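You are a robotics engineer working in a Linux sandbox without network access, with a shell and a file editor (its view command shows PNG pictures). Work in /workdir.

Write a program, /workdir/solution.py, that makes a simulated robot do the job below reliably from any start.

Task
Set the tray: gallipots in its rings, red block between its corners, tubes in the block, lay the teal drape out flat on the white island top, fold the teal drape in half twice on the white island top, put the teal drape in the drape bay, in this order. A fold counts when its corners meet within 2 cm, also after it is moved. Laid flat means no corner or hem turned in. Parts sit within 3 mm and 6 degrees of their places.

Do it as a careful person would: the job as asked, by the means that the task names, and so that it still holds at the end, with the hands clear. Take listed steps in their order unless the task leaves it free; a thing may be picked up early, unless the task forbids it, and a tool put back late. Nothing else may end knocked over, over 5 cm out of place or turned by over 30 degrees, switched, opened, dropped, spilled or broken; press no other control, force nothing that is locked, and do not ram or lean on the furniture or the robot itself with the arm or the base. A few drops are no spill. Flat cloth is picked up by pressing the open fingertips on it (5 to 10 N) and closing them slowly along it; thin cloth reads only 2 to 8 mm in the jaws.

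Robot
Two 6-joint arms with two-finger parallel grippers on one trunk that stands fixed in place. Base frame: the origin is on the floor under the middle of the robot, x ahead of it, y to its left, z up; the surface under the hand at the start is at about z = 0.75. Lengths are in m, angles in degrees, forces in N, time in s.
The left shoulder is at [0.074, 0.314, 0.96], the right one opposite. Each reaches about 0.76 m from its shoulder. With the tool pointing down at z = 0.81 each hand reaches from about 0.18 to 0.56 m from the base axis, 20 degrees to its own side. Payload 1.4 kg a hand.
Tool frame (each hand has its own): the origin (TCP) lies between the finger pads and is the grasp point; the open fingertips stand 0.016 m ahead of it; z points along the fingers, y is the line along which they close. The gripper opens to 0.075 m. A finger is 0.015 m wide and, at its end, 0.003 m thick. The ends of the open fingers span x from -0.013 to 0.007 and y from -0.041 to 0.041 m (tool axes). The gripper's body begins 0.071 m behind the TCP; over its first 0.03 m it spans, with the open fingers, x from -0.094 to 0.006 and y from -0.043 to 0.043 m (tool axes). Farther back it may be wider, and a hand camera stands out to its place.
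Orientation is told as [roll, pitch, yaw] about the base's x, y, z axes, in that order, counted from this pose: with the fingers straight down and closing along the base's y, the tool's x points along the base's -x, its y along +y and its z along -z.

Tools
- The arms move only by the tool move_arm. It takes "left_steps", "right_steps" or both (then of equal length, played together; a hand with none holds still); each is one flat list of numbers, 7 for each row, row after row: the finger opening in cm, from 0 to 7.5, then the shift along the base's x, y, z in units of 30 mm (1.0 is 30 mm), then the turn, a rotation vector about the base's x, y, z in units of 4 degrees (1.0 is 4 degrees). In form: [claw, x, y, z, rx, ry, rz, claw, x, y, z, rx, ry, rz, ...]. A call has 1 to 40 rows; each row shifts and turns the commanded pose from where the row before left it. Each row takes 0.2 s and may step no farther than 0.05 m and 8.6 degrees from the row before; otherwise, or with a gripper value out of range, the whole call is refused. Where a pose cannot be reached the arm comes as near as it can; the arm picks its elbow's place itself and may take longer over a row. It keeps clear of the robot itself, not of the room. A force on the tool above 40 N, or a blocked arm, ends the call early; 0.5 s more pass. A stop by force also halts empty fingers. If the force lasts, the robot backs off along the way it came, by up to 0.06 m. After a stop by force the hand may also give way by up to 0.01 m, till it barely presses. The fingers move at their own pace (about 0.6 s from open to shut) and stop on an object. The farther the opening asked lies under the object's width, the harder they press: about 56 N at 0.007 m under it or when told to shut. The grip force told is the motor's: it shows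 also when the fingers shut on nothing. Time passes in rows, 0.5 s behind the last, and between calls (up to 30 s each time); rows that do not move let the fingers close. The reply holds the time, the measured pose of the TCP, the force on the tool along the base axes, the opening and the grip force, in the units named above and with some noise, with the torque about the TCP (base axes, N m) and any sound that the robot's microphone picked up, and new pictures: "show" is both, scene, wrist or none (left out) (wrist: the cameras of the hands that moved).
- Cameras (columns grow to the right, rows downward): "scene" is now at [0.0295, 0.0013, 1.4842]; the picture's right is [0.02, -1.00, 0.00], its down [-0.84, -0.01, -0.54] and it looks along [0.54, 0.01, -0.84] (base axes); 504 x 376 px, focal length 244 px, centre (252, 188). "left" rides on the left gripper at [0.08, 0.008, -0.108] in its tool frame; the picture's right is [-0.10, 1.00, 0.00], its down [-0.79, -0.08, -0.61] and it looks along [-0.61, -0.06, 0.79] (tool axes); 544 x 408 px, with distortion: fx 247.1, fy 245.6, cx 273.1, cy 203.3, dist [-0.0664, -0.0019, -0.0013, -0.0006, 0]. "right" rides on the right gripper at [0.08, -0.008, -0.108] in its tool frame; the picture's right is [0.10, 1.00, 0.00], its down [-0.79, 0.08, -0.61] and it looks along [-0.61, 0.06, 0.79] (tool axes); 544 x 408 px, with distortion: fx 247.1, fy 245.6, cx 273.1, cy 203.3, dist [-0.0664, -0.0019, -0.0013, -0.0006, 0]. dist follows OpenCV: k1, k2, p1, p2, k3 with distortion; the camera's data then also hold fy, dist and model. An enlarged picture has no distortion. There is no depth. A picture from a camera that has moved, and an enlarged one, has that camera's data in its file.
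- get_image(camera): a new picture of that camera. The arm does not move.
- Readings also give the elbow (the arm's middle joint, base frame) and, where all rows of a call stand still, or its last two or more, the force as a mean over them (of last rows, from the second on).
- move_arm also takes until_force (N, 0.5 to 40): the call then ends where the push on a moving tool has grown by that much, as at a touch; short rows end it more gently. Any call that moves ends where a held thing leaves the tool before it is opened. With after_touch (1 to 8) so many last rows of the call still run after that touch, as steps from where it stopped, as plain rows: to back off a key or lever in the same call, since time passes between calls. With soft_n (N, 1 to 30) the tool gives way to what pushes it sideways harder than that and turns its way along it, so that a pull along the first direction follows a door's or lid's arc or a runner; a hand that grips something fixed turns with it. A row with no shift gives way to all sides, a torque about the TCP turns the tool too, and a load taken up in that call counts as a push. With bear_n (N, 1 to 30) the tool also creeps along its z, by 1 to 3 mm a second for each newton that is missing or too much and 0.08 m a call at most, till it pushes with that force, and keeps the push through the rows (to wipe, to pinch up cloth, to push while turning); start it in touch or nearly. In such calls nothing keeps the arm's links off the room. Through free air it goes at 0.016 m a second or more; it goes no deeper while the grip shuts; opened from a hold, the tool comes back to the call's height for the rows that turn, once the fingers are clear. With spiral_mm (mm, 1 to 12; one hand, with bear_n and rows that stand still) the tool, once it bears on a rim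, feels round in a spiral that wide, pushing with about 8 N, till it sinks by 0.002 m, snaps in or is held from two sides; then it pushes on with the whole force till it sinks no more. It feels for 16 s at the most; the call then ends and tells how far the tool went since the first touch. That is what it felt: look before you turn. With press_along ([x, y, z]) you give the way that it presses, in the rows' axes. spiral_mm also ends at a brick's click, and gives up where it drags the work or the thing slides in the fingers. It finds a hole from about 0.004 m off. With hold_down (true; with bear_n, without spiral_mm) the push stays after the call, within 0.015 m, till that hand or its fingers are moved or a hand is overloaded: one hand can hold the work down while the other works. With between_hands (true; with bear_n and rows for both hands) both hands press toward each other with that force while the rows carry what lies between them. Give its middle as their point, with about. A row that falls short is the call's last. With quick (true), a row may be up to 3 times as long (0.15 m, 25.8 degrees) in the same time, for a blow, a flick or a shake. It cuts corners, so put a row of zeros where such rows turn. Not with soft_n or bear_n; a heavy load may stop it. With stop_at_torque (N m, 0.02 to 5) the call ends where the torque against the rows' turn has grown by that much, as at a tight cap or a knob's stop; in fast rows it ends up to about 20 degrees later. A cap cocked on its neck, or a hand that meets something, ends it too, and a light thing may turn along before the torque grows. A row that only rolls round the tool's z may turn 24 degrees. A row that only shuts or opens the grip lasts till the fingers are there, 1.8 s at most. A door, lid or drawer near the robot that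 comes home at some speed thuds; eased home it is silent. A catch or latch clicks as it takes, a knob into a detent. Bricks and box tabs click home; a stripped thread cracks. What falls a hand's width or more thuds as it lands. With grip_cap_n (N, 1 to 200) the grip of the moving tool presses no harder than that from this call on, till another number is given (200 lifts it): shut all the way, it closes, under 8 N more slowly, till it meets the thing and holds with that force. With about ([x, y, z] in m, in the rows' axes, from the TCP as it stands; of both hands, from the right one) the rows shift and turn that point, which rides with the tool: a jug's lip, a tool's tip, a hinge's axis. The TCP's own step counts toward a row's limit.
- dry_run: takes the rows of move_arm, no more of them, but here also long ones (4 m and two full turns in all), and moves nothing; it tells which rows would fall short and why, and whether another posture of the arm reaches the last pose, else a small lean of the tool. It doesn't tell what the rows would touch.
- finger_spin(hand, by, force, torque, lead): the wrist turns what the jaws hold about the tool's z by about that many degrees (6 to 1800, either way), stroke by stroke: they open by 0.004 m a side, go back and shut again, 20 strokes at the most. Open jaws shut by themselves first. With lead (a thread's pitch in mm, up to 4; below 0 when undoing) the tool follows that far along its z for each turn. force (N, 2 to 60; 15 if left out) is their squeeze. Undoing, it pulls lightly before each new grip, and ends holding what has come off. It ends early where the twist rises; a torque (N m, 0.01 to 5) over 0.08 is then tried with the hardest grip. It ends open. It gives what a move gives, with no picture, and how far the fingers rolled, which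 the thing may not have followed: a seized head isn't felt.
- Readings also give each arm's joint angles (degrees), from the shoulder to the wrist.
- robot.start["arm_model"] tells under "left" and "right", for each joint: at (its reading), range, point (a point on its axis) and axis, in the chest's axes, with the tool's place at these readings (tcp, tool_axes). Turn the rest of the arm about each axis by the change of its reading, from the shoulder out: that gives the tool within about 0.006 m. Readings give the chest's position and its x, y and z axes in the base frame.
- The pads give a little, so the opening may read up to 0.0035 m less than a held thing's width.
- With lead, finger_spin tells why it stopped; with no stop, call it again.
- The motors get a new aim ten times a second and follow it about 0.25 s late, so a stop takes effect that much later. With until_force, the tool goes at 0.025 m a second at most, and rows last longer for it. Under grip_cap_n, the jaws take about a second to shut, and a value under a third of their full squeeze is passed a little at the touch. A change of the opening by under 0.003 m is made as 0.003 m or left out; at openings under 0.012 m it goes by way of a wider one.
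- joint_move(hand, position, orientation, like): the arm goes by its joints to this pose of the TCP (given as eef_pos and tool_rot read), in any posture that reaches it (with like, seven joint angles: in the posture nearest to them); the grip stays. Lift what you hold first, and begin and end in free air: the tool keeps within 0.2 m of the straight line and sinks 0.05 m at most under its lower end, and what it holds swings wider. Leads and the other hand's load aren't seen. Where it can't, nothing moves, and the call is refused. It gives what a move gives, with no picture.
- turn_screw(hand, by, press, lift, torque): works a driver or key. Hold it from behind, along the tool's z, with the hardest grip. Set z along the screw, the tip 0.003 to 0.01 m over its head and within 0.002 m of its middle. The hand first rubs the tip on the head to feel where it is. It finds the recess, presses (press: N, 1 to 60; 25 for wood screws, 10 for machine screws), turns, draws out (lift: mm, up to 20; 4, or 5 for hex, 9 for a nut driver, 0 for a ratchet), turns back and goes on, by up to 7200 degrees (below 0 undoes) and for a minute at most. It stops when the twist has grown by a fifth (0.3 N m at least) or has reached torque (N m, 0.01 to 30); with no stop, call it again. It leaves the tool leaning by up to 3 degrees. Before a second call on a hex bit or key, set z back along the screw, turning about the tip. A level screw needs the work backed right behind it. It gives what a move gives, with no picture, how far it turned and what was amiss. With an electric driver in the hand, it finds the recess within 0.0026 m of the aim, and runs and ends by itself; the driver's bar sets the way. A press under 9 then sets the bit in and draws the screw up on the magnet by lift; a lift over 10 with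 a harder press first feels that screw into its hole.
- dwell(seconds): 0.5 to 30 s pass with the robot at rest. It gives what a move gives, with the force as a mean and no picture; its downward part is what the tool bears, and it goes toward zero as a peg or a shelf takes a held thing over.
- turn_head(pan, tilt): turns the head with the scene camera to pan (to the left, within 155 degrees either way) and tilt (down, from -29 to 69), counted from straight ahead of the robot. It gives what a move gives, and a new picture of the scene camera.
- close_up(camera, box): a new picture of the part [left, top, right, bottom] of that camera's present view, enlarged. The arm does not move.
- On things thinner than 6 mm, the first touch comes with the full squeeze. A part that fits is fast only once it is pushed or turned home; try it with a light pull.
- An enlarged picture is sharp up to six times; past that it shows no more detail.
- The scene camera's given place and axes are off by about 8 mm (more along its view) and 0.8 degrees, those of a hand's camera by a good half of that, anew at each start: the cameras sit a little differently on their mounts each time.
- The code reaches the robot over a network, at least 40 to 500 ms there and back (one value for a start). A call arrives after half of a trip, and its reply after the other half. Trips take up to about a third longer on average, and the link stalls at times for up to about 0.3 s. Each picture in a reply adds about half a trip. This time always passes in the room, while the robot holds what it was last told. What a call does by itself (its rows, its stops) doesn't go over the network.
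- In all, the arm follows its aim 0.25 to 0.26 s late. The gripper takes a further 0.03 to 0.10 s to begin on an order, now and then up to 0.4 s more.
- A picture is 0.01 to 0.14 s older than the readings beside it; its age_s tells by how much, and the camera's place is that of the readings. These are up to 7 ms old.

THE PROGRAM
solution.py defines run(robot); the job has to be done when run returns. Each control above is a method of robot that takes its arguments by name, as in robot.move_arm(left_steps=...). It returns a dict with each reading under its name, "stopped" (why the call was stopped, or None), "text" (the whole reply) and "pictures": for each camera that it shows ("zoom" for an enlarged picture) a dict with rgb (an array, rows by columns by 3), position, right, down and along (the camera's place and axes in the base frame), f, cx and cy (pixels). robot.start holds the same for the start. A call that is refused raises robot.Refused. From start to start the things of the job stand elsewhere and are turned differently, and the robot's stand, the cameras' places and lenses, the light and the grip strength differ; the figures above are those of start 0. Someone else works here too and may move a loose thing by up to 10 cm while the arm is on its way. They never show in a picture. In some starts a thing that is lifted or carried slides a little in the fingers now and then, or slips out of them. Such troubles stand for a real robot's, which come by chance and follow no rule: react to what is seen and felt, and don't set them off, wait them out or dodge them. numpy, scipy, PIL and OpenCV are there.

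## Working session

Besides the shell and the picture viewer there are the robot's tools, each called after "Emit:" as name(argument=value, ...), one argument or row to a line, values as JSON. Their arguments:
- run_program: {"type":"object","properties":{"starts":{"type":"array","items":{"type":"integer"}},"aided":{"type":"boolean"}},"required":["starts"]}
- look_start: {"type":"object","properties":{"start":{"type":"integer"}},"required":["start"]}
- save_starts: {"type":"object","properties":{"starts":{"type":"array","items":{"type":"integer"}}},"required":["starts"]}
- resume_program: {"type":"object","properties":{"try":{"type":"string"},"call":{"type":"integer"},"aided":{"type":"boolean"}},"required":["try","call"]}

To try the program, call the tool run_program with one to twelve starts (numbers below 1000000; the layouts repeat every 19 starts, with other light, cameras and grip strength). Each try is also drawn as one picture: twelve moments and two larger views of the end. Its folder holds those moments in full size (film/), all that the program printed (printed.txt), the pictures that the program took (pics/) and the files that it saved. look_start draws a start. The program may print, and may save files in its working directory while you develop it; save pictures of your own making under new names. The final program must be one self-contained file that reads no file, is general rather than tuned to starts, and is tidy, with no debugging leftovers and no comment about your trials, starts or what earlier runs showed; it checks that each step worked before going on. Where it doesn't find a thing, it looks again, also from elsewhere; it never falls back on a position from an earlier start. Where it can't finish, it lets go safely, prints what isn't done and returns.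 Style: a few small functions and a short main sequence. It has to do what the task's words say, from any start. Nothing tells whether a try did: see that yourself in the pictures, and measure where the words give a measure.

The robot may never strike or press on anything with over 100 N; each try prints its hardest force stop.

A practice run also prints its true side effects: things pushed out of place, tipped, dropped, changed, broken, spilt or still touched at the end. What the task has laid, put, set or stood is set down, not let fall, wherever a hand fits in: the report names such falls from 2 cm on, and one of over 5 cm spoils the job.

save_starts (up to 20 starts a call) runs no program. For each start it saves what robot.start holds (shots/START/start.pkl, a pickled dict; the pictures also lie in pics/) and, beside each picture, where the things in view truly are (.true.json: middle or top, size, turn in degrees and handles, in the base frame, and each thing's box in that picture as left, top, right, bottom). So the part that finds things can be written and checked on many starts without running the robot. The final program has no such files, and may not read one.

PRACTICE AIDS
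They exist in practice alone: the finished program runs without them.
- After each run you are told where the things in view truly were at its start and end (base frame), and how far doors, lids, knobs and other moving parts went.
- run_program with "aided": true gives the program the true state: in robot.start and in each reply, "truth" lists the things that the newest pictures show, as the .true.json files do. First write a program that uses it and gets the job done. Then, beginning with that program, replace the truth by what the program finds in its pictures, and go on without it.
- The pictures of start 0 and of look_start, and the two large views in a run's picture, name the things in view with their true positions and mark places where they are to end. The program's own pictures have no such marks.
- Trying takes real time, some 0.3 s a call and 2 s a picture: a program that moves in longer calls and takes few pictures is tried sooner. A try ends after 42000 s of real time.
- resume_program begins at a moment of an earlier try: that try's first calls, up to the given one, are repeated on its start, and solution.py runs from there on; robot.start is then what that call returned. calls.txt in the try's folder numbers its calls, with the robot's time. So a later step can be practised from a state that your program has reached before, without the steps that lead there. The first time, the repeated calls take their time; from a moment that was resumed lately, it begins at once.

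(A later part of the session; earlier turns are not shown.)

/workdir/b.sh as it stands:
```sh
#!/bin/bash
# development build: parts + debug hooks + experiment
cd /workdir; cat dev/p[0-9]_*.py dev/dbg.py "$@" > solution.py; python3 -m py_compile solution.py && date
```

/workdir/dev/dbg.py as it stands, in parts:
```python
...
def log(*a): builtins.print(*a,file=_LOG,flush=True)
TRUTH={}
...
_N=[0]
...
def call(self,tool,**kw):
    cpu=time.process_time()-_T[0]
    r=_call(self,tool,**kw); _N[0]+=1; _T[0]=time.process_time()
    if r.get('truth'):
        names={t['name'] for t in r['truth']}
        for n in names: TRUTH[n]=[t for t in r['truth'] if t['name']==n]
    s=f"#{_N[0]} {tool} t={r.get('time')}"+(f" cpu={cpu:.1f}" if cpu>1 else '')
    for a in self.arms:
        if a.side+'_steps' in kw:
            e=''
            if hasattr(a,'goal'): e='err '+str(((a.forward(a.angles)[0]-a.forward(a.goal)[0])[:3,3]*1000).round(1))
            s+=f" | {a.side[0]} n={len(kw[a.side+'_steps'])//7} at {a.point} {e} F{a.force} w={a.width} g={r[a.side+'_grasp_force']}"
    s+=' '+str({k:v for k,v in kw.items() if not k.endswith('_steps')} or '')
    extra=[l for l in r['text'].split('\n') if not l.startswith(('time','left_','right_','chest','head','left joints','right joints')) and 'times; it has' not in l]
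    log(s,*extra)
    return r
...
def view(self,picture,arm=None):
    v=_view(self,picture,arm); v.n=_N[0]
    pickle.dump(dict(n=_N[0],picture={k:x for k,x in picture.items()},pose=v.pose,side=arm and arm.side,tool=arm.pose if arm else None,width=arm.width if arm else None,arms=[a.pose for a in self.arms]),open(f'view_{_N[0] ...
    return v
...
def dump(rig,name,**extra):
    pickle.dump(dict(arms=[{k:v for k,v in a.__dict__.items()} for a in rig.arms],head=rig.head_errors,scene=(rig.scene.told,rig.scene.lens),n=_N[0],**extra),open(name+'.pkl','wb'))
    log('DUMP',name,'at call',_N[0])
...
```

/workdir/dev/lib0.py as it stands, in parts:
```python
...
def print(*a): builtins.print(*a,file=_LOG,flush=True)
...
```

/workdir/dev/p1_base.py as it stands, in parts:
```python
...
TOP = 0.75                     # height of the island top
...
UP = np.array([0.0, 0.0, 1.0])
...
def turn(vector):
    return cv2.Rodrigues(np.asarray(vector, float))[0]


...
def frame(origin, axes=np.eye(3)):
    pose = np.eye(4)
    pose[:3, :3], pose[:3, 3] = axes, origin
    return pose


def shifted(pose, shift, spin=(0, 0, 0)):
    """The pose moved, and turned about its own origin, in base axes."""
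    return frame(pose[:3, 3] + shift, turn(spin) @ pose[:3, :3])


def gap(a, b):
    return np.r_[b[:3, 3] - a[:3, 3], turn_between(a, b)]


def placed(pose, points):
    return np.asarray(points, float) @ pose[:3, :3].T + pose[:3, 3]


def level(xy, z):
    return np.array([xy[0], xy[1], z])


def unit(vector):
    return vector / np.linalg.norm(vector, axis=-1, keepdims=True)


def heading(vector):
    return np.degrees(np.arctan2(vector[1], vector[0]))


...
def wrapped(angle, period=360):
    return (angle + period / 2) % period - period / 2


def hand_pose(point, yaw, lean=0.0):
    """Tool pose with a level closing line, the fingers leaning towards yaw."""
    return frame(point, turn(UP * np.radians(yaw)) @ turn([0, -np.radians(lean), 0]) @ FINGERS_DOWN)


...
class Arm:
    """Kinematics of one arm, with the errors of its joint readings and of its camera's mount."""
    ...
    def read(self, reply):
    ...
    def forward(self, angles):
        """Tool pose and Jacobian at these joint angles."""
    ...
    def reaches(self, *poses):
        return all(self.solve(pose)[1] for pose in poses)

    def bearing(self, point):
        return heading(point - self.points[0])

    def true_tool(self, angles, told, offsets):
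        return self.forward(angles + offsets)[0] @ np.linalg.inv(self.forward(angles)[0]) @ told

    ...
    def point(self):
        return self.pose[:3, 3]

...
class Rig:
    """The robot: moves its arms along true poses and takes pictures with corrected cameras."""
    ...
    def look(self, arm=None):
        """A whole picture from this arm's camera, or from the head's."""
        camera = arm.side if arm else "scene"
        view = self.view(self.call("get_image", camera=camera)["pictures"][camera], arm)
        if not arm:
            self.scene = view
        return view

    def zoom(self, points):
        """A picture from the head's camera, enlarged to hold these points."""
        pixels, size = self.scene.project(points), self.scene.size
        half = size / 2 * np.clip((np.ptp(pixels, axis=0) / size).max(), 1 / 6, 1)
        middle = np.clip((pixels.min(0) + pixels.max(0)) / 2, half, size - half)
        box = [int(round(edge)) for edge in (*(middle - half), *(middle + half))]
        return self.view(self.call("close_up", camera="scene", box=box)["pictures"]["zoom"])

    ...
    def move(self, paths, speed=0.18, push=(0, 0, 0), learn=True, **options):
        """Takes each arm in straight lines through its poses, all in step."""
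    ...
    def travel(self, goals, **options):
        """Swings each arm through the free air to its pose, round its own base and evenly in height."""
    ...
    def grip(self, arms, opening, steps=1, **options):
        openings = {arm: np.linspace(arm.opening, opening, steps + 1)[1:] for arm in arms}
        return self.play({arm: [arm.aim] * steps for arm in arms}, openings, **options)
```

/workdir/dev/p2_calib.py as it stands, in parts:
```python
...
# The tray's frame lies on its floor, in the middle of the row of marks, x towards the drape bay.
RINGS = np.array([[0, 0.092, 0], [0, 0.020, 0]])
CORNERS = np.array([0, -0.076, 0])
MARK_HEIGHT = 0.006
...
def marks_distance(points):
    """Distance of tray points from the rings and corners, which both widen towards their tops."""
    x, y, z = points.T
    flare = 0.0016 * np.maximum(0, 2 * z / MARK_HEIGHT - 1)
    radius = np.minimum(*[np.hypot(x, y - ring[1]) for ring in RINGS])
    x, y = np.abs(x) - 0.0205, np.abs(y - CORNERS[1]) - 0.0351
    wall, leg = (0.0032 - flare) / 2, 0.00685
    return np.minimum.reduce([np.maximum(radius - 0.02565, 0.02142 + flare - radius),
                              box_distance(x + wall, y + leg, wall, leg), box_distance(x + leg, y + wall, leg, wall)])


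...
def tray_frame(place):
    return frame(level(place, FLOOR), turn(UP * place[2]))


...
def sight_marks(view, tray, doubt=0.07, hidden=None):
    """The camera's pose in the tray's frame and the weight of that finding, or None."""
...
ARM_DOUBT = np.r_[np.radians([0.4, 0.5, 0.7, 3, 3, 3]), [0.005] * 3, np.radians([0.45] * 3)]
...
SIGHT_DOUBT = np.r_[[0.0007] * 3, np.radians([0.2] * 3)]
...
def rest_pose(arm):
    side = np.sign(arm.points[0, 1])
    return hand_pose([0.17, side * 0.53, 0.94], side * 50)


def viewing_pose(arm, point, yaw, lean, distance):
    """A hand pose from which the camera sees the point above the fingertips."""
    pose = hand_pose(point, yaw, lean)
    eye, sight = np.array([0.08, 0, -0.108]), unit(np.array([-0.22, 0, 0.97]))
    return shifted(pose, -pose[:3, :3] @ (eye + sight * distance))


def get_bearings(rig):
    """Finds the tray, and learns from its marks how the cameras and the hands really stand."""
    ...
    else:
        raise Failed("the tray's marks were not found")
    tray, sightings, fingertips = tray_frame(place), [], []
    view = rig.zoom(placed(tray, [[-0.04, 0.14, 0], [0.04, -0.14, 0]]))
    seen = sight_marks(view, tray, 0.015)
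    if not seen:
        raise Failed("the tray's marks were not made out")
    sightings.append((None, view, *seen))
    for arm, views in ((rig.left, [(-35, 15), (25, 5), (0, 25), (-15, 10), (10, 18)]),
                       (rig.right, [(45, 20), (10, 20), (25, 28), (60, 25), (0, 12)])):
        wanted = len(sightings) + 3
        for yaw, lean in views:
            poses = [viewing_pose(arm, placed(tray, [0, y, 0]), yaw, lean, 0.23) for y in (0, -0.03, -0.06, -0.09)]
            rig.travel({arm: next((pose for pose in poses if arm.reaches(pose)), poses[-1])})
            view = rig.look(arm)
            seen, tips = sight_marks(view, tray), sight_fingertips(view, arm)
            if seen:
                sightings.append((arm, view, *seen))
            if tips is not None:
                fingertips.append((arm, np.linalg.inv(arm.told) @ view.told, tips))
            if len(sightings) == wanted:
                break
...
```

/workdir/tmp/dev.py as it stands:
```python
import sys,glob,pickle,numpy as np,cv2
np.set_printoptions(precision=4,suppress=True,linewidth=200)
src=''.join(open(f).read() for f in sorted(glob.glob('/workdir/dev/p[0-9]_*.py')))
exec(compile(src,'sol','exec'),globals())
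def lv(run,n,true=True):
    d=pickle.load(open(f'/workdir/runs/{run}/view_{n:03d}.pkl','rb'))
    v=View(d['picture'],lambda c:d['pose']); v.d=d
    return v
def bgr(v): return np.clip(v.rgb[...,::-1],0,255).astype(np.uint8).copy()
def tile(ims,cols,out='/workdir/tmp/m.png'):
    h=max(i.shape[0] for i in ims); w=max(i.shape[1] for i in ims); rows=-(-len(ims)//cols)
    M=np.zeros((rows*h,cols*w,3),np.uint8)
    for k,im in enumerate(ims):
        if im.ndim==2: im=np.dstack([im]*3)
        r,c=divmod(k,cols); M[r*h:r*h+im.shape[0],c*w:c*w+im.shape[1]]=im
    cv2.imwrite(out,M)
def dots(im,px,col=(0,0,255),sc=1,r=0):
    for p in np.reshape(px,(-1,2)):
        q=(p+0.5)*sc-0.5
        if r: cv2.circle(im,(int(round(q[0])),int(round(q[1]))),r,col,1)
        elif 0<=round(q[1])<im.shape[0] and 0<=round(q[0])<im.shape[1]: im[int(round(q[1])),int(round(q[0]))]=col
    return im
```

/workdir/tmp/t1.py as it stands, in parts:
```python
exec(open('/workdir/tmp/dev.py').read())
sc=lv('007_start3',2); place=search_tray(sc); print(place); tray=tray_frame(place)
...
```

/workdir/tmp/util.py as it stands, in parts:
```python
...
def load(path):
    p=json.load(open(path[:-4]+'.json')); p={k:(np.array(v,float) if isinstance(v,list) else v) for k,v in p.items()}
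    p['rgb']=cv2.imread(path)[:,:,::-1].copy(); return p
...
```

```bash
cd /workdir; for s in 3 14 10; do echo == $s; grep -E "^(tray|left|right|head|MODEL)" runs/008_start$s/log.txt | cut -c1-200; done; sed -n '20,200p' runs/008_start10/log.txt | grep -v get_image | cut -c1-150
```

```text
== 3
tray [0.3334 0.2348 0.754 ] 0.21904719189974525 [0.478, 0.23, 0.76]
left [-1.2301 -0.8112  0.6706  5.2885 -0.8549 -5.7183] [-5.792   4.1712  0.9975] [ 0.0799  0.0805 -0.0406]
right [-0.0841  0.4656  0.719   4.588  -1.0835 -0.689 ] [-5.1671 -0.4485 -0.7414] [-0.0884 -0.1327  0.3073]
head [ -3.5755   4.0531 -44.6048] [ 0.0077 -0.0603 -0.0681]
MODEL ERR [-1.2601 -2.8987  2.3614] [-0.1484  0.3415 -0.1537]
MODEL ERR [-0.7802 -1.5888  2.1918] [-0.085  -0.2877 -0.1774]
MODEL ERR [-1.4627 -4.6382  3.149 ] [-0.2439 -0.1899 -0.1983]
MODEL ERR [1.1209 2.3677 3.1556] [-0.3135 -0.5483  0.0014]
MODEL ERR [-0.0111 -2.7846  2.613 ] [-0.6904 -0.0225 -0.2305]
== 14
tray [0.2999 0.0834 0.754 ] 0.4761621500804222 [0.428, 0.08, 0.76]
left [-0.5657 -0.7336  0.2097  3.0099  2.8049 -0.4174] [-0.1095  3.2658 -0.4028] [-0.1379  0.2892 -0.2557]
right [ 0.1541 -0.4984  0.6696  1.0691  0.0436  3.5453] [-8.2213 -5.1463  2.8073] [0.0102 0.1304 0.669 ]
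head [ -3.7733  -2.7429 -19.8491] [-0.4446 -1.1278 -0.4554]
MODEL ERR [-2.4159 -2.9497  0.547 ] [-0.0354  0.6064 -0.3287]
MODEL ERR [-0.0716 -1.3348  1.1341] [-0.0142 -0.0582 -0.165 ]
MODEL ERR [-1.1604 -5.6545  1.6627] [ 0.1068 -0.0756 -0.1125]
MODEL ERR [0.4313 1.4531 1.8972] [-0.4628 -0.1202 -0.1771]
MODEL ERR [ 0.3597 -2.8468  3.1393] [-0.3946  0.2884 -0.056 ]
== 10
tray [0.3484 0.1295 0.754 ] -0.2460098996419894 [0.478, 0.13, 0.76]
left [ 0.2467 -1.3887  0.7101  1.5411  0.6735  0.5849] [ 1.8234 -1.792   3.3757] [ 0.2841  0.3978 -1.0089]
right [-0.6566 -0.1551  0.4429  2.362   0.3909 -4.3721] [ 3.9785 -1.3879 -5.1187] [0.2785 0.5053 0.0428]
head [  2.7859   3.1573 -34.3836] [-0.8613 -0.0077 -0.4321]
MODEL ERR [ 1.0702 -3.0856  0.9169] [0.057  1.1077 0.0441]
MODEL ERR [ 1.9245 -1.6977  0.8915] [-0.1328  0.031   0.0417]
MODEL ERR [ 1.2502 -6.288   0.8812] [ 0.0598  0.5436 -0.0653]
MODEL ERR [1.8464 1.8684 2.6556] [-0.3775 -0.2559 -0.1356]
MODEL ERR [ 1.7475 -3.1299  3.3568] [-0.5307  0.5414 -0.0903]
right [-0.6566 -0.1551  0.4429  2.362   0.3909 -4.3721] [ 3.9785 -1.3879 -5.1187] [0.2785 0.5053 0.0428]
head [  2.7859   3.1573 -34.3836] [-0.8613 -0.0077 -0.4321]
#18 move_arm t=41.5 cpu=1.1 | l n=14 at [0.3484 0.155  0.8538] err [-0.  -2.8 -0.1] F[0.5 0.4 0.4] w=0.0749 g=0.1 
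#19 move_arm t=42.6 | l n=2 at [0.3488 0.1579 0.8042] err [0.3 0.2 0.1] F[ 1.8 -0.9  0.7] w=0.0749 g=0.1 
settle
MODEL ERR [ 1.0702 -3.0856  0.9169] [0.057  1.1077 0.0441]
nudge
#21 move_arm t=43.8 | l n=1 at [0.343  0.16   0.8003] err [-2.7  0.4 -3.7] F[ 1.3 -0.6 -0.9] w=0.0749 g=0.0 
#22 move_arm t=44.6 | l n=1 at [0.3469 0.1589 0.8035] err [ 1.3 -0.7 -0.6] F[-2.4  0.4 -1. ] w=0.0749 g=0.1 
#23 move_arm t=45.4 | l n=1 at [0.3476 0.1583 0.8044] err [ 2.  -1.3  0.4] F[ 2.3 -2.6 -1. ] w=0.0749 g=0.1 
#24 move_arm t=46.3 | l n=1 at [0.3447 0.16   0.8047] err [-0.9  0.3  0.8] F[-1.3  1.1 -0.1] w=0.0749 g=0.1 
#25 move_arm t=48.0 | l n=5 at [0.3479 0.2045 0.8568] err [-0.8 -0.1  2.8] F[ 3.4 -2.5  0.5] w=0.0749 g=0.1 
#26 move_arm t=49.0 | l n=2 at [0.3486 0.2052 0.8048] err [-0.   0.5  0.9] F[-1.  -0.2  2.3] w=0.0749 g=0.0 
settle
#27 move_arm t=49.8 | l n=1 at [0.3471 0.2051 0.8028] err [-1.6  0.5 -1.2] F[-2.6  1.   0.5] w=0.0749 g=0.0 
#28 move_arm t=50.7 | l n=1 at [0.3491 0.2055 0.8035] err [ 0.4  0.9 -0.6] F[ 0.7 -1.1 -1. ] w=0.0749 g=0.1 
#29 move_arm t=51.5 | l n=1 at [0.3493 0.204  0.805 ] err [ 0.7 -0.7  1. ] F[-3.   0.4 -1.8] w=0.0749 g=0.0 
#30 move_arm t=52.4 | l n=1 at [0.3494 0.205  0.8043] err [0.8 0.3 0.3] F[ 0.3 -0.5  1. ] w=0.0749 g=0.1 
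MODEL ERR [ 1.9245 -1.6977  0.8915] [-0.1328  0.031   0.0417]
nudge
#32 move_arm t=53.5 | l n=1 at [0.3498 0.2066 0.8047] err [ 0.9 -0.6  0.7] F[ 1.1 -0.1 -0.5] w=0.0749 g=0.1 
#33 move_arm t=54.4 | l n=1 at [0.3496 0.2077 0.8042] err [0.7 0.5 0.2] F[0.1 0.4 0.7] w=0.0749 g=0.2 
#34 move_arm t=55.2 | l n=1 at [0.3493 0.2066 0.8043] err [ 0.4 -0.6  0.3] F[ 1.4  0.2 -0.1] w=0.0749 g=0.0 
#35 move_arm t=56.0 | l n=1 at [0.3494 0.2071 0.804 ] err [ 0.5 -0.1  0. ] F[ 2.1 -0.8 -0.3] w=0.0749 g=0.1 
#36 move_arm t=58.1 | l n=7 at [0.3507 0.1885 0.854 ] err [ 2.1  0.4 -0.1] F[-0.3  0.8 -0.7] w=0.0749 g=0.1 
#37 move_arm t=59.1 | l n=2 at [0.3479 0.1881 0.8032] err [-0.7 -0.1 -0.8] F[ 1.  -0.1  1. ] w=0.0749 g=0.1 
settle
#38 move_arm t=60.0 | l n=1 at [0.348  0.1884 0.8033] err [-0.6  0.2 -0.7] F[ 3.8 -1.  -0.7] w=0.0749 g=0.0 
#39 move_arm t=60.8 | l n=1 at [0.348  0.1885 0.8031] err [-0.6  0.3 -0.9] F[-0.7  0.4 -1.4] w=0.0749 g=0.1 
#40 move_arm t=61.7 | l n=1 at [0.3473 0.1876 0.8037] err [-1.3 -0.6 -0.3] F[ 1.3  0.5 -1.6] w=0.0749 g=0.0 
#41 move_arm t=62.5 | l n=1 at [0.3486 0.189  0.8038] err [-0.   0.8 -0.2] F[-1.7  0.8  0.2] w=0.0749 g=0.1 
MODEL ERR [ 1.2502 -6.288   0.8812] [ 0.0598  0.5436 -0.0653]
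nudge
#43 move_arm t=63.6 | l n=1 at [0.347  0.1888 0.8032] err [ 1.2 -0.8 -0.8] F[ 2.8 -0.8 -1. ] w=0.0749 g=0.0 
#44 move_arm t=64.5 | l n=1 at [0.3453 0.1896 0.8037] err [-0.5  0.1 -0.2] F[ 2.1 -0.5 -0.4] w=0.0749 g=0.0 
#45 move_arm t=65.3 | l n=1 at [0.3461 0.1896 0.8043] err [0.3 0.1 0.3] F[-3.2  1.1  0.5] w=0.0749 g=0.0 
#46 move_arm t=68.0 | l n=10 at [0.3492 0.0795 0.8536] err [ 1.1  0.2 -0.4] F[-4.   3.7 -0.1] w=0.0749 g=0.0 
#47 move_arm t=69.0 | l n=2 at [0.3474 0.0796 0.8053] err [-0.7  0.3  1.3] F[ 1.  -1.5  1.5] w=0.0749 g=0.1 
settle
#48 move_arm t=69.9 | l n=1 at [0.3471 0.0811 0.8032] err [-1.   1.8 -0.8] F[-1.   1.4  1.2] w=0.0749 g=0.0 
#49 move_arm t=70.7 | l n=1 at [0.3481 0.0785 0.8041] err [-0.  -0.8  0.1] F[ 1.3  0.5 -1.1] w=0.0749 g=0.0 
#50 move_arm t=71.6 | l n=1 at [0.3481 0.0793 0.8042] err [-0.  -0.   0.2] F[ 1.7 -0.5 -0.3] w=0.0749 g=0.1 
MODEL ERR [1.8464 1.8684 2.6556] [-0.3775 -0.2559 -0.1356]
nudge
#52 move_arm t=72.7 | l n=1 at [0.3466 0.079  0.8044] err [-0.3  0.2  0.5] F[ 3.7 -1.9 -0.4] w=0.0749 g=0.0 
#53 move_arm t=73.5 | l n=1 at [0.3463 0.0798 0.8036] err [-0.6  1.  -0.4] F[-4.7  3.3  0.6] w=0.0749 g=0.0 
#54 move_arm t=74.4 | l n=1 at [0.3467 0.0792 0.8042] err [-0.2  0.4  0.2] F[-0.6  1.6 -0.1] w=0.0749 g=0.0 
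#55 move_arm t=76.9 | l n=9 at [0.3485 0.0536 0.8526] err [ 0.5 -0.7 -1.4] F[ 2.7 -2.5 -1.1] w=0.0749 g=0.0 
#56 move_arm t=78.0 | l n=2 at [0.3483 0.0538 0.8064] err [ 0.3 -0.5  2.4] F[ 0.2 -1.1  1.6] w=0.0749 g=0.1 
settle
#57 move_arm t=78.8 | l n=1 at [0.3473 0.0549 0.803 ] err [-0.8  0.6 -1. ] F[-0.5  0.1  1.1] w=0.0749 g=0.0 
#58 move_arm t=79.7 | l n=1 at [0.3484 0.0532 0.8044] err [ 0.4 -1.1  0.4] F[ 2.  -1.6 -0.8] w=0.0749 g=0.0 
#59 move_arm t=80.5 | l n=1 at [0.3484 0.0554 0.804 ] err [ 0.3  1.1 -0. ] F[-0.3 -0.1  0. ] w=0.0749 g=0.0 
#60 move_arm t=81.4 | l n=1 at [0.3496 0.0523 0.8041] err [ 1.5 -2.   0.1] F[-0.1 -0.8  0.3] w=0.0749 g=0.1 
MODEL ERR [ 1.7475 -3.1299  3.3568] [-0.5307  0.5414 -0.0903]
nudge
#62 move_arm t=82.5 | l n=1 at [0.3483 0.0543 0.8042] err [-0.6 -0.7  0.2] F[-1.9  0.6  0.7] w=0.0749 g=0.0 
#63 move_arm t=83.4 | l n=1 at [0.3493 0.0548 0.8044] err [ 0.4 -0.2  0.4] F[ 1.9 -2.7 -0.4] w=0.0749 g=0.0 
#64 move_arm t=84.2 | l n=1 at [0.3486 0.0546 0.804 ] err [-0.3 -0.4 -0. ] F[-2.   0.9  0.6] w=0.0749 g=0.1 
#65 move_arm t=85.5 | l n=1 at [0.3484 0.0545 0.8036] err [-0.6 -0.5 -0.4] F[ 0.8 -0.4  0.6] w=0.0 g=39.4 
#67 move_arm t=86.9 | l n=1 at [0.3482 0.0543 0.8035] err [-0.8 -0.7 -0.5] F[-1.  -0.4 -0.2] w=0.0749 g=0.1 
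#69 move_arm t=88.3 | l n=3 at [0.3482 0.054  0.8829] err [ 0.  -0.3 -0.6] F[ 3.7 -1.2 -1.3] w=0.0749 g=0.1 
#70 move_arm t=92.2 | l n=16 at [0.1706 0.5323 0.939 ] err [ 0.6  2.3 -0.9] F[ 1.4  0.9 -0.1] w=0.0749 g=0.1 
#71 move_arm t=94.5 | r n=8 at [ 0.3199 -0.652   0.8657] err [ 1.5 -1.4 -0.3] F[ 1.1 -1.9  0.6] w=0.0749 g=0.0 
#72 move_arm t=95.8 | r n=3 at [ 0.3179 -0.6501  0.7868] err [-0.5  0.5  0.7] F[-2.3  2.8  1. ] w=0.0749 g=0.2 
#73 move_arm t=97.0 | r n=1 at [ 0.3167 -0.6479  0.7824] err [-1.7  2.6 -3.7] F[0.3 0.2 0.1] w=0.0 g=42.8 
#74 move_arm t=98.1 | r n=2 at [ 0.3169 -0.6488  0.7706] err [-1.4  1.7  1.6] F[-5.   5.3  3.1] w=0.0 g=43.1 
#75 move_arm t=98.9 | r n=1 at [ 0.3169 -0.6488  0.7698] err [-1.5  1.7  4.7] F[-4.8  6.7  5.7] w=0.0 g=42.9 
PUSH 2 [-0.1399 -2.083   0.1074  2.2358 -0.1902  0.2948] [-0.     -0.4252 -0.2011  0.0347 -0.0045  0.0005]
#76 move_arm t=99.8 | r n=1 at [ 0.3167 -0.6489  0.7693] err [-1.7  1.6  4.2] F[ 1.9 -2.1 10.2] w=0.0 g=42.5 
PUSH 5 [-0.2318 -2.793  -1.6056  2.7233 -0.4845  0.0765] [-0.     -0.4252 -0.2006  0.0354 -0.0043  0.0004]
#77 move_arm t=100.7 | r n=1 at [ 0.3163 -0.6489  0.7685] err [-2.2  1.6  3.3] F[ 2.1 -5.7 13.7] w=0.0 g=43.2 
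PUSH 10 [-0.2539 -4.2478 -2.4682  3.1199 -0.0188  0.0494] [-0.     -0.4249 -0.2001  0.0357 -0.0041  0.0003]
#78 move_arm t=101.6 | r n=1 at [ 0.316  -0.6487  0.7671] err [-2.5  1.8  2. ] F[ 0.3 -1.1 18.4] w=0.0 g=43.6 
PUSH 15 [-0.2711 -5.6168 -3.1547  3.4885  0.2865  0.4655] [-0.     -0.4246 -0.1994  0.0361 -0.0041  0.0003]
#79 move_arm t=102.4 | r n=1 at [ 0.3171 -0.6485  0.7692] err [-1.4  2.1  4. ] F[ 0.5 -3.  11.6] w=0.0 g=43.1 
PUSH 5 [-0.1823 -2.7655 -1.8192  2.7578  0.4358  0.4489] [-0.     -0.4251 -0.2004  0.0356 -0.0045  0.0004]
#80 move_arm t=103.8 | r n=4 at [ 0.3202 -0.6484  0.866 ] err [ 1.8  2.2 -0.1] F[-3.1  3.3 -1.6] w=0.0 g=42.4 
#81 move_arm t=107.4 | r n=14 at [ 0.6383 -0.3511  0.8636] err [-1.6 -0.6 -2.5] F[-8.4  0.6 -1.1] w=0.0 g=43.3 
#82 move_arm t=108.6 | r n=3 at [ 0.6409 -0.3473  0.7849] err [ 0.9  3.3 -1.1] F[0.2 0.1 1.4] w=0.0 g=42.8 
#83 move_arm t=109.5 | r n=1 at [ 0.6409 -0.3473  0.7851] err [ 0.9  3.3 -0.9] F[ 0.6 -0.1  1.4] w=0.0 g=43.1 
#84 move_arm t=110.7 | r n=3 at [ 0.6392 -0.3505  0.7689] err [-0.8  0.1 -0.1] F[7.2 0.8 3.7] w=0.0 g=42.8 
#85 move_arm t=111.6 | r n=1 at [ 0.6387 -0.35    0.7679] err [-1.3  0.6  2.9] F[5.  0.2 8.3] w=0.0 g=43.1 
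PUSH 2 [ 0.2337 -2.3371 -1.2026  0.9774 -0.0111  0.4441] [-0.     -0.5722 -0.3289 -0.0842 -0.004   0.002 ]
#86 move_arm t=112.4 | r n=1 at [ 0.6382 -0.3504  0.7669] err [-1.8  0.1  1.8] F[-7.6  1.   7.3] w=0.0 g=43.3 
PUSH 5 [ 0.2255 -3.159  -0.8292  0.907  -0.1939  0.3978] [-0.     -0.5717 -0.3278 -0.0828 -0.0036  0.0019]
#87 move_arm t=113.4 | r n=2 at [ 0.6378 -0.3506  0.7648] err [-2.2 -0.1 -0.2] F[ 3.1 -0.7 16.3] w=0.0 g=43.4 
PUSH 10 [ 0.1209 -5.2843 -3.1329 -0.9753 -0.0208  0.1899] [-0.     -0.5713 -0.3275 -0.0831 -0.0043  0.0021]
#88 move_arm t=114.3 | r n=1 at [ 0.6373 -0.3507  0.763 ] err [-2.6 -0.2 -2.1] F[-8.5  0.7 17. ] w=0.0 g=42.8 
PUSH 15 [ 0.14   -6.7815 -3.3488 -1.5273 -0.6375  0.0215] [-0.     -0.5709 -0.3261 -0.0815 -0.0036  0.0019]
#89 move_arm t=115.3 | r n=2 at [ 0.6382 -0.3496  0.7678] err [-1.8  0.9  2.8] F[-2.7 -1.5  7.7] w=0.0 g=42.9 
PUSH 5 [ 0.1545 -1.9987 -1.155  -0.2939 -0.0224  0.0419] [-0.     -0.5717 -0.329  -0.0847 -0.0044  0.0021]
#90 move_arm t=116.8 | r n=4 at [ 0.6439 -0.3548  0.8668] err [ 3.9 -4.3  0.9] F[-8.3  1.1 -0.8] w=0.0 g=42.7 
```

```bash
cd /workdir && python3 - <<'EOF'
s=open('dev/dbg.py').read()
s=s.replace("arms=[a.pose for a in self.arms])","arms=[a.pose for a in self.arms],state=[{k:x for k,x in a.__dict__.items()} for a in self.arms],head=self.head_errors,truth=dict(TRUTH))")
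open('dev/dbg.py','w').write(s)
s=open('tmp/dev.py').read()
s+='''
def mkarm(d):
    a=Arm.__new__(Arm); a.__dict__.update(d); return a
def arm_of(v): return mkarm(v.d['state'][0 if v.d['side']=='left' else 1])
def views(run): return sorted(int(f[-7:-4]) for f in glob.glob(f'/workdir/runs/{run}/view_*.pkl'))
'''
open('tmp/dev.py','w').write(s)
EOF
cat > dev/e6.py <<'EOF'
def run(robot):
    rig=Rig(robot)
    tray=get_bearings(rig)
    dump(rig,'cal',tray=tray)
    rng=np.random.default_rng(1)
    for arm in rig.arms:
        k=0
        while k<(22 if arm is rig.left else 12):
            pt=placed(tray,[rng.uniform(-0.02,0.02),rng.uniform(-0.06,0.06),0])
            p=viewing_pose(arm,pt,arm.bearing(pt)+rng.uniform(-70,70),rng.uniform(-5,35),rng.uniform(0.16,0.3))
            if p[2,3]<0.805 or not arm.reaches(p) or np.linalg.norm((p[:3,3]-arm.points[0])[:2])<0.23: continue
            k+=1
            rig.travel({arm:p}); rig.look(arm)
        rig.move({arm:[shifted(arm.pose,UP*(0.92-arm.point[2]))]}); rig.travel({arm:rest_pose(arm)})
    for pan,tilt in ((0,58),(20,65),(-20,50)):
        rig.scene = rig.view(rig.call("turn_head", pan=pan, tilt=tilt)["pictures"]["scene"])
        rig.zoom(placed(tray, [[-0.04, 0.14, 0], [0.04, -0.14, 0]]))
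EOF
./b.sh dev/e6.py
```

```text
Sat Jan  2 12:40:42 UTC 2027
```

Emit:
run_program(
  starts=[14,10],
  aided=true,
)

```text
start 14: the program ran to its end; ended at 173 s after 95 calls; force stops 0; side effects: none; picture: runs/009_start14/film.png
truly, at the start (base frame, m): steel gallipot middle [0.297, 0.261, 0.765], turned -72.0 degrees; steel gallipot middle [0.381, 0.255, 0.765], turned 105.0 degrees; red tube block middle [0.491, 0.275, 0.764], turned -83.0 degrees; flushing tube middle [0.564, 0.294, 0.794], turned -93.0 degrees; flushing tube middle [0.608, 0.292, 0.794], turned -93.0 degrees; teal drape middle [0.379, -0.332, 0.756], its own corners [[0.26, -0.202, 0.751], [0.279, -0.554, 0.751], [0.473, -0.445, 0.751], [0.458, -0.109, 0.751]], 47% lying open; white island top top [0.475, -0.265, 0.75], turned -90.0 degrees; drape bay top [0.486, 0.08, 0.754], turned -90.0 degrees; transfer tray middle [0.428, 0.08, 0.76], turned -90.0 degrees; island labels drawer middle [0.36, 0.015, 0.617], slid to 0.0 (shut 0.0, open 0.361); white tube stand middle [0.586, 0.293, 0.763], turned -93.0 degrees
truly, at the end (base frame, m): steel gallipot middle [0.297, 0.261, 0.765], turned -72.0 degrees; steel gallipot middle [0.381, 0.255, 0.765], turned 105.0 degrees; red tube block middle [0.491, 0.275, 0.764], turned -83.0 degrees; flushing tube middle [0.564, 0.294, 0.794], turned -93.0 degrees; flushing tube middle [0.608, 0.292, 0.794], turned -93.0 degrees; teal drape middle [0.379, -0.332, 0.756], its own corners [[0.26, -0.202, 0.751], [0.279, -0.554, 0.751], [0.473, -0.445, 0.751], [0.458, -0.109, 0.751]], 47% lying open; white island top top [0.475, -0.265, 0.75], turned -90.0 degrees; drape bay top [0.486, 0.08, 0.754], turned -90.0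 degrees; island denuding drawer middle [0.36, -0.595, 0.617], slid to 0.0 (shut 0.0, open 0.361)
truly, parts that move: island labels drawer slides from 0 (shut) to 361 (open) mm: 0 at the start, 0 to 0 on the way, 0 at the end; island denuding drawer slides from 0 (shut) to 361 (open) mm: 0 at the start, 0 to 0 on the way, 0 at the end; island tissue drawer slides from 0 (shut) to 361 (open) mm: 0 at the start, 0 to 0 on the way, 0 at the end

start 10: the program ran to its end; ended at 149 s after 95 calls; force stops 0; side effects: none; picture: runs/009_start10/film.png
truly, at the start (base frame, m): steel gallipot middle [0.323, 0.312, 0.765], turned 144.0 degrees; steel gallipot middle [0.421, 0.3, 0.765], turned -82.0 degrees; red tube block middle [0.497, 0.337, 0.764], turned -100.0 degrees; flushing tube middle [0.571, 0.342, 0.794], turned -99.0 degrees; flushing tube middle [0.615, 0.335, 0.794], turned -99.0 degrees; teal drape middle [0.485, -0.261, 0.756], its own corners [[0.338, -0.164, 0.751], [0.444, -0.501, 0.751], [0.605, -0.347, 0.751], [0.507, -0.026, 0.751]], 47% lying open; white island top top [0.525, -0.215, 0.75], turned -90.0 degrees; drape bay top [0.536, 0.13, 0.754], turned -90.0 degrees; transfer tray middle [0.478, 0.13, 0.76], turned -90.0 degrees; island labels drawer middle [0.41, 0.065, 0.617], slid to 0.0 (shut 0.0, open 0.361); white tube stand middle [0.593, 0.339, 0.763], turned -99.0 degrees
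truly, at the end (base frame, m): steel gallipot middle [0.323, 0.312, 0.765], turned 144.0 degrees; steel gallipot middle [0.421, 0.3, 0.765], turned -82.0 degrees; red tube block middle [0.497, 0.337, 0.764], turned -100.0 degrees; flushing tube middle [0.571, 0.342, 0.794], turned -99.0 degrees; flushing tube middle [0.615, 0.335, 0.794], turned -99.0 degrees; teal drape middle [0.485, -0.261, 0.756], its own corners [[0.338, -0.164, 0.751], [0.444, -0.501, 0.751], [0.605, -0.347, 0.751], [0.507, -0.026, 0.751]], 47% lying open; white island top top [0.525, -0.215, 0.75], turned -90.0 degrees; drape bay top [0.536, 0.13, 0.754], turned -90.0 degrees; island denuding drawer middle [0.41, -0.545, 0.617], slid to 0.0 (shut 0.0, open 0.361)
truly, parts that move: island labels drawer slides from 0 (shut) to 361 (open) mm: 0 at the start, 0 to 0 on the way, 0 at the end; island denuding drawer slides from 0 (shut) to 361 (open) mm: 0 at the start, 0 to 0 on the way, 0 at the end; island tissue drawer slides from 0 (shut) to 361 (open) mm: 0 at the start, 0 to 0 on the way, 0 at the end
```

```bash
cd /workdir && cat > tmp/t2.py <<'EOF'
exec(open('/workdir/tmp/dev.py').read())
out={}
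for run in ('009_start14','009_start10'):
    cal=pickle.load(open(f'runs/{run}/cal.pkl','rb')); tray=cal['tray']; L=[]
    for n in views(run)[2:]:
        v=lv(run,n)
        if v.d['side'] is None and 'dist' not in v.d['picture'] and v.lens[0,0]<400: continue
        s=sight_marks(v,tray,0.02 if n>cal['n'] else 0.07)
        if s is None: print(run,n,'none'); continue
        L.append(dict(n=n,side=v.d['side'],told=v.told,cam=s[0],spread=s[1],state=v.d['state'],lens=v.lens))
    out[run]=(cal,L)
pickle.dump(out,open('tmp/sight.pkl','wb'))
EOF
time python3 tmp/t2.py
cat > tmp/t3.py <<'EOF'
exec(open('/workdir/tmp/dev.py').read())
out=pickle.load(open('tmp/sight.pkl','rb'))
def torques(a,q):
    # unit gravity torques about each joint from a mass at the gripper
    P,J=a.forward(q); c=placed(P,[0.0,0,-0.08]); r=c-P[:3,3]
    Jc=J[:3]+np.cross(J[3:].T,r).T
    return -Jc[2]
def fit(run,terms,show=False):
    cal,L=out[run]; L=[l for l in L if l['side']]
    names=[]; sig=[]
    def add(n,s): names.append((n,slice(len(sig),len(sig)+len(s)))); sig.extend(s)
    add('tray',[1,1,1])
    for side in('left','right'):
        add(side+'off',ARM_DOUBT[:6]*(3 if 'wide' in terms else 1)); add(side+'mount',ARM_DOUBT[6:])
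        if 'way' in terms: add(side+'way',[0.02]*6)
        if 'grav' in terms: add(side+'grav',[1e-6,0.1,0.1,0.3,0.3,0.3])
        if 'gain' in terms: add(side+'gain',[0.02]*6)
        if 'scale' in terms: add(side+'scale',[0.03])
        if 'base' in terms: add(side+'base',[0.005]*3+[0.01]*3)
        if 'tool' in terms: add(side+'tool',[0.03]*3)
    if 'trayz' in terms: add('trayz',[0.01])
    ix=dict(names); sig=np.array(sig); x0=np.zeros(len(sig)); x0[:3]=[*cal['tray'][:2,3],0]
    for l in L:
        l['a']=mkarm(l['state'][l['side']=='right']); l['g']=torques(l['a'],l['a'].angles)
        l['W']=np.linalg.cholesky(np.linalg.inv(l['spread']+np.diag(SIGHT_DOUBT**2))).T
    def errs(x):
        T=tray_frame(x[:3]); E=[]
        if 'trayz' in ix: T[2,3]+=x[ix['trayz']][0]
        for l in L:
            s=l['side']; a=l['a']; off=x[ix[s+'off']].copy(); m=x[ix[s+'mount']]
            if 'way' in terms: off+=x[ix[s+'way']]*a.way
            if 'grav' in terms: off+=x[ix[s+'grav']]*l['g']
            if 'gain' in terms: off+=x[ix[s+'gain']]*(a.angles-np.radians([0,25,95,50,90,0]))
            on=shifted(np.linalg.inv(a.told)@l['told'],m[:3],m[3:])
            tool=a.true_tool(a.angles,a.told,off)
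            if 'tool' in terms: tool=tool@frame([0,0,0],turn(x[ix[s+'tool']]))
            cam=tool@on
            if 'base' in terms:
                b=x[ix[s+'base']]; cam=frame(a.points[0]+b[:3],turn(b[3:]))@frame(-a.points[0])@cam
            c=l['cam'].copy()
            if 'scale' in terms: c[:3,3]*=1+x[ix[s+'scale']][0]
            E.append(gap(np.eye(4),np.linalg.inv(T)@cam@np.linalg.inv(c)))
        return np.array(E)
    f=least_squares(lambda x:np.r_[(x-x0)/sig,np.concatenate([l['W']@e for l,e in zip(L,errs(x))])],x0,loss='soft_l1',f_scale=2,x_scale=0.01)
    E=errs(f.x); print(run,terms,'cost',round(f.cost,1),'rms mm',(E[:,:3].std(0)*1000).round(2),'deg',np.degrees(E[:,3:].std(0)).round(2))
    if show:
        for n,sl in names: print('  ',n,np.degrees(f.x[sl]) if n[-3:] in('off','way','ool') else f.x[sl])
    return f
if __name__=='__main__':
  for run in out:
    for t in ([],['scale'],['way'],['grav'],['gain'],['base'],['scale','way'],['scale','grav']): fit(run,t,len(t)<2 and t in([],['scale'],['way']))
EOF
time python3 tmp/t3.py
```

```text
009_start14 [] cost 179.8 rms mm [1.13 1.06 1.37] deg [0.27 0.37 0.2 ]
   tray [0.2915 0.0858 0.0257]
   leftoff [-0.7127  0.0785  0.7411  2.3138  2.5788  0.685 ]
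   leftmount [ 0.0062  0.0038 -0.0081 -0.0073  0.0011 -0.0015]
   rightoff [0.9177 0.6552 0.4007 0.0565 0.1151 3.8281]
   rightmount [-0.0049 -0.0066 -0.0059  0.0008  0.0072  0.0032]
009_start14 ['scale'] cost 122.1 rms mm [0.82 0.78 0.62] deg [0.27 0.38 0.2 ]
   tray [0.2904 0.0868 0.0291]
   leftoff [-0.8515 -0.2577  1.1956  2.2093  2.4872  0.7536]
   leftmount [ 0.0042  0.0033 -0.0003 -0.008   0.0008 -0.0013]
   leftscale [-0.0342]
   rightoff [ 1.0666  0.8918  0.2867 -0.0371  0.1125  3.797 ]
   rightmount [-0.0062 -0.0058 -0.0012  0.0002  0.0074  0.003 ]
   rightscale [-0.0264]
009_start14 ['way'] cost 130.5 rms mm [0.94 0.72 1.24] deg [0.25 0.34 0.16]
   tray [0.2932 0.0848 0.0227]
   leftoff [-0.6901  0.3926  0.1468  2.5709  2.6626  0.5363]
   leftmount [ 0.0064  0.0042 -0.0073 -0.005  -0.0005 -0.0014]
   leftway [-0.1755 -0.0474  0.1183  0.0306 -0.0885 -0.031 ]
   rightoff [0.7438 0.7273 0.3339 0.0871 0.1522 3.7955]
   rightmount [-0.005  -0.0067 -0.006   0.0004  0.007   0.0032]
   rightway [-0.1213 -0.0757 -0.0391 -0.0279 -0.04   -0.0638]
009_start14 ['grav'] cost 133.4 rms mm [0.91 0.85 1.13] deg [0.29 0.38 0.21]
009_start14 ['gain'] cost 111.0 rms mm [0.87 0.65 0.7 ] deg [0.25 0.38 0.19]
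009_start14 ['base'] cost 142.5 rms mm [0.85 1.08 1.32] deg [0.21 0.37 0.17]
009_start14 ['scale', 'way'] cost 85.3 rms mm [0.55 0.47 0.59] deg [0.25 0.35 0.15]
009_start14 ['scale', 'grav'] cost 99.1 rms mm [0.75 0.69 0.6 ] deg [0.24 0.37 0.2 ]
009_start10 [] cost 169.7 rms mm [1.33 0.97 1.16] deg [0.22 0.41 0.18]
   tray [ 0.3435  0.1238 -0.0133]
   leftoff [0.6791 0.1524 0.414  0.4004 0.2882 1.5138]
   leftmount [ 0.0082 -0.002  -0.0054 -0.0048  0.0033  0.0003]
   rightoff [-0.9327 -0.0233  0.3034  2.9946  0.1808 -4.0245]
   rightmount [ 0.0098 -0.0015 -0.0068  0.0033  0.004  -0.001 ]
009_start10 ['scale'] cost 116.5 rms mm [1.06 0.81 0.65] deg [0.22 0.41 0.18]
   tray [ 0.3425  0.1249 -0.0101]
   leftoff [ 0.5271 -0.2144  0.9399  0.2312  0.2324  1.5484]
   leftmount [ 0.0062 -0.0022  0.0014 -0.0051  0.0034  0.0004]
   leftscale [-0.0303]
   rightoff [-0.7155  0.2501  0.0347  3.0538  0.2111 -3.9714]
   rightmount [ 0.0083 -0.0015 -0.0027  0.0027  0.0035 -0.0012]
   rightscale [-0.0245]
009_start10 ['way'] cost 118.7 rms mm [1.   0.67 1.07] deg [0.2  0.4  0.11]
   tray [ 0.3448  0.1235 -0.0134]
   leftoff [ 0.6874  0.3104 -0.0203  0.6549  0.3293  1.5024]
   leftmount [ 0.0084 -0.0017 -0.0046 -0.004   0.0023  0.0001]
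   leftway [-0.1634 -0.0165  0.0821 -0.017  -0.082  -0.0504]
   rightoff [-0.965   0.28   -0.0453  3.0596  0.213  -4.0909]
   rightmount [ 0.0099 -0.0019 -0.0077  0.0026  0.0041 -0.0008]
   rightway [-0.1479 -0.0455  0.0308 -0.0178 -0.0273 -0.0592]
009_start10 ['grav'] cost 136.1 rms mm [1.06 0.87 0.95] deg [0.21 0.46 0.18]
009_start10 ['gain'] cost 116.1 rms mm [1.04 0.72 0.7 ] deg [0.21 0.42 0.17]
009_start10 ['base'] cost 147.1 rms mm [1.11 1.03 1.11] deg [0.19 0.38 0.18]
009_start10 ['scale', 'way'] cost 70.3 rms mm [0.67 0.49 0.55] deg [0.19 0.4  0.1 ]
009_start10 ['scale', 'grav'] cost 98.0 rms mm [0.88 0.68 0.59] deg [0.19 0.42 0.18]
real	0m16.957s
user	0m16.937s
sys	0m0.180s

real	1m54.905s
user	2m15.682s
sys	0m0.060s
```

```bash
cd /workdir && python3 - <<'EOF'
s=open('dev/p2_calib.py').read()
s=s.replace("RINGS = np.array([[0, 0.092, 0], [0, 0.020, 0]])","RINGS = np.array([[0, 0.0894, 0], [0, 0.0194, 0]])")
s=s.replace("CORNERS = np.array([0, -0.076, 0])","CORNERS = np.array([0, -0.0738, 0])")
s=s.replace("np.abs(x) - 0.0205, np.abs(y - CORNERS[1]) - 0.0351","np.abs(x) - 0.0199, np.abs(y - CORNERS[1]) - 0.0341")
s=s.replace("(0.0032 - flare) / 2, 0.00685","(0.0031 - flare) / 2, 0.00665")
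s=s.replace("radius - 0.02565, 0.02142 + flare","radius - 0.0249, 0.0208 + flare")
s=s.replace("""    for arm, views in ((rig.left, [(-35, 15), (25, 5), (0, 25), (-15, 10), (10, 18)]),
                       (rig.right, [(45, 20), (10, 20), (25, 28), (60, 25), (0, 12)])):
        wanted = len(sightings) + 3
        for yaw, lean in views:
            poses = [viewing_pose(arm, placed(tray, [0, y, 0]), yaw, lean, 0.23) for y in (0, -0.03, -0.06, -0.09)]
""","""    for arm in rig.arms:
        wanted, middle = len(sightings) + 4, arm.bearing(tray[:3, 3]) * 0.7
        for yaw, lean, distance in ((-40, 10, 0.24), (0, 0, 0.18), (40, 15, 0.22), (0, 28, 0.2),
                                    (-20, 20, 0.26), (20, 10, 0.26)):
            poses = [viewing_pose(arm, placed(tray, [0, y, 0]), middle + yaw, lean, distance)
                     for y in (0, -0.03, -0.06, -0.09)]
""")
open('dev/p2_calib.py','w').write(s)
s=open('dev/dbg.py').read()
s=s.replace("""*1000).round(1))
""","""*1000).round(1))+str(np.degrees(a.angles-a.goal).round(1))
""")
s+='''
def restore(robot):
    import base64
    st=pickle.loads(base64.b64decode(STATE))
    rig=Rig.__new__(Rig); rig.robot=robot; rig.arms=[]
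    for d in st['arms']:
        a=Arm.__new__(Arm); a.__dict__.update(d); rig.arms.append(a)
    rig.left,rig.right=rig.arms; rig.head_errors=st['head']; _N[0]=st['n']
    rig.look()
    return rig,st
def corners(rig=None):
    if rig: rig.look()
    t=TRUTH['teal drape'][0]; c=np.array(t['own_corners'])
    log('DRAPE',(c[:,:3]*1000).round().astype(int).tolist(),{k:v for k,v in t.items() if k not in('name','corners','own_corners','box','centre','size')})
    return c
def snap(rig,pts=None):
    c=corners(rig) if pts is None else pts
    m=np.array(TRUTH['teal drape'][0]['centre']); pts=np.vstack([c,m])
    return rig.zoom(np.vstack([pts+[0.06,0.06,0],pts-[0.06,0.06,0]]))
'''
open('dev/dbg.py','w').write(s)
EOF
cat > r.sh <<'EOF'
#!/bin/bash
# resume build: r.sh RUN DUMPNAME files...
cd /workdir; python3 - "$1" "$2" <<'PY'
import sys,base64,pickle
b=open(f'runs/{sys.argv[1]}/{sys.argv[2]}.pkl','rb').read()
open('tmp/state.py','w').write(f'STATE={base64.b64encode(b)!r}\n'); print('resume at call',pickle.loads(b)['n'])
PY
shift; shift; ./b.sh tmp/state.py "$@"
EOF
chmod +x r.sh
cat > dev/c0.py <<'EOF'
def reach_pose(arm,point,yaw,lean=0,most=42):
    """Hand pose at the point with the closing line across yaw, leaning as little as the reach allows."""
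    yaw=arm.bearing(point)+wrapped(yaw-arm.bearing(point),180)
    for l in np.arange(lean,most+1,3):
        p=hand_pose(point,yaw,l)
        if arm.reaches(p,shifted(p,UP*0.05)): return p
    log('UNREACHABLE',arm.side,point,yaw); return p
def tip_pose(arm,xy,yaw,lean=0,up=0.0):
    p=reach_pose(arm,level(xy,TOP+0.015+up),yaw,lean)
    return frame(level(xy,TOP+0.001+up)-p[:3,2]*0.016,p[:3,:3])
def pinch(rig,poses,opening=0.05,force=7,steps=5):
    arms=list(poses)
    for a in arms: a.opening=opening
    rig.travel({a:shifted(p,UP*0.07) for a,p in poses.items()})
    rig.move({a:[shifted(p,UP*0.012)] for a,p in poses.items()},speed=0.1)
    rig.move({a:[shifted(p,UP*0.003)] for a,p in poses.items()},speed=0.03,learn=False)
    rig.move({a:[p] for a,p in poses.items()},speed=0.03,push=-UP*force)
    rig.grip(arms,0.004,steps); rig.grip(arms,0)
    rig.move({a:[shifted(p,UP*0.02)] for a,p in poses.items()},speed=0.05,learn=False)
    log('PINCH',[a.width for a in arms])
    return [a.width for a in arms]
def rest(rig,arms=None):
    arms=arms or rig.arms
    rig.move({a:[shifted(a.pose,UP*max(0,0.87-a.point[2]))] for a in arms})
    rig.travel({a:rest_pose(a) for a in arms})
def release(rig,arms,opening=0.04,up=0.05):
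    rig.grip(arms,opening,2); rig.move({a:[shifted(a.pose,UP*up)] for a in arms},speed=0.08)
EOF
cat > dev/e7.py <<'EOF'
def run(robot):
    rig=Rig(robot); L,R=rig.arms
    tray=get_bearings(rig)
    log('tray',tray[:3,3],heading(tray[:3,0]),TRUTH['transfer tray'][0]['centre'],rig.head_errors)
    snap(rig); dump(rig,'cal',tray=tray)
    A,B,C,D=corners()
    u=unit(np.cross(UP,B-A)); v=unit(A-B); dg=unit(u-v)
    poses={L:tip_pose(L,A+dg*0.045,heading(dg)),R:tip_pose(R,C-dg*0.045,heading(dg))}
    pinch(rig,poses)
    for a in rig.arms: rig.look(a)
    snap(rig)
    span=0.502-0.09
    for k in (0.05,0.025,0.01,0.0):
        pc=A+dg*(0.045+span-k)
        rig.move({R:[tip_pose(R,pc,heading(dg),up=0.015)]},speed=0.08); snap(rig)
    rig.move({a:[shifted(a.pose,-UP*0.01)] for a in rig.arms},speed=0.05)
    release(rig,rig.arms); rest(rig); snap(rig); dump(rig,'flat',tray=tray)
EOF
./b.sh dev/c0.py dev/e7.py
```

```text
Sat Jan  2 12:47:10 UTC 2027
```

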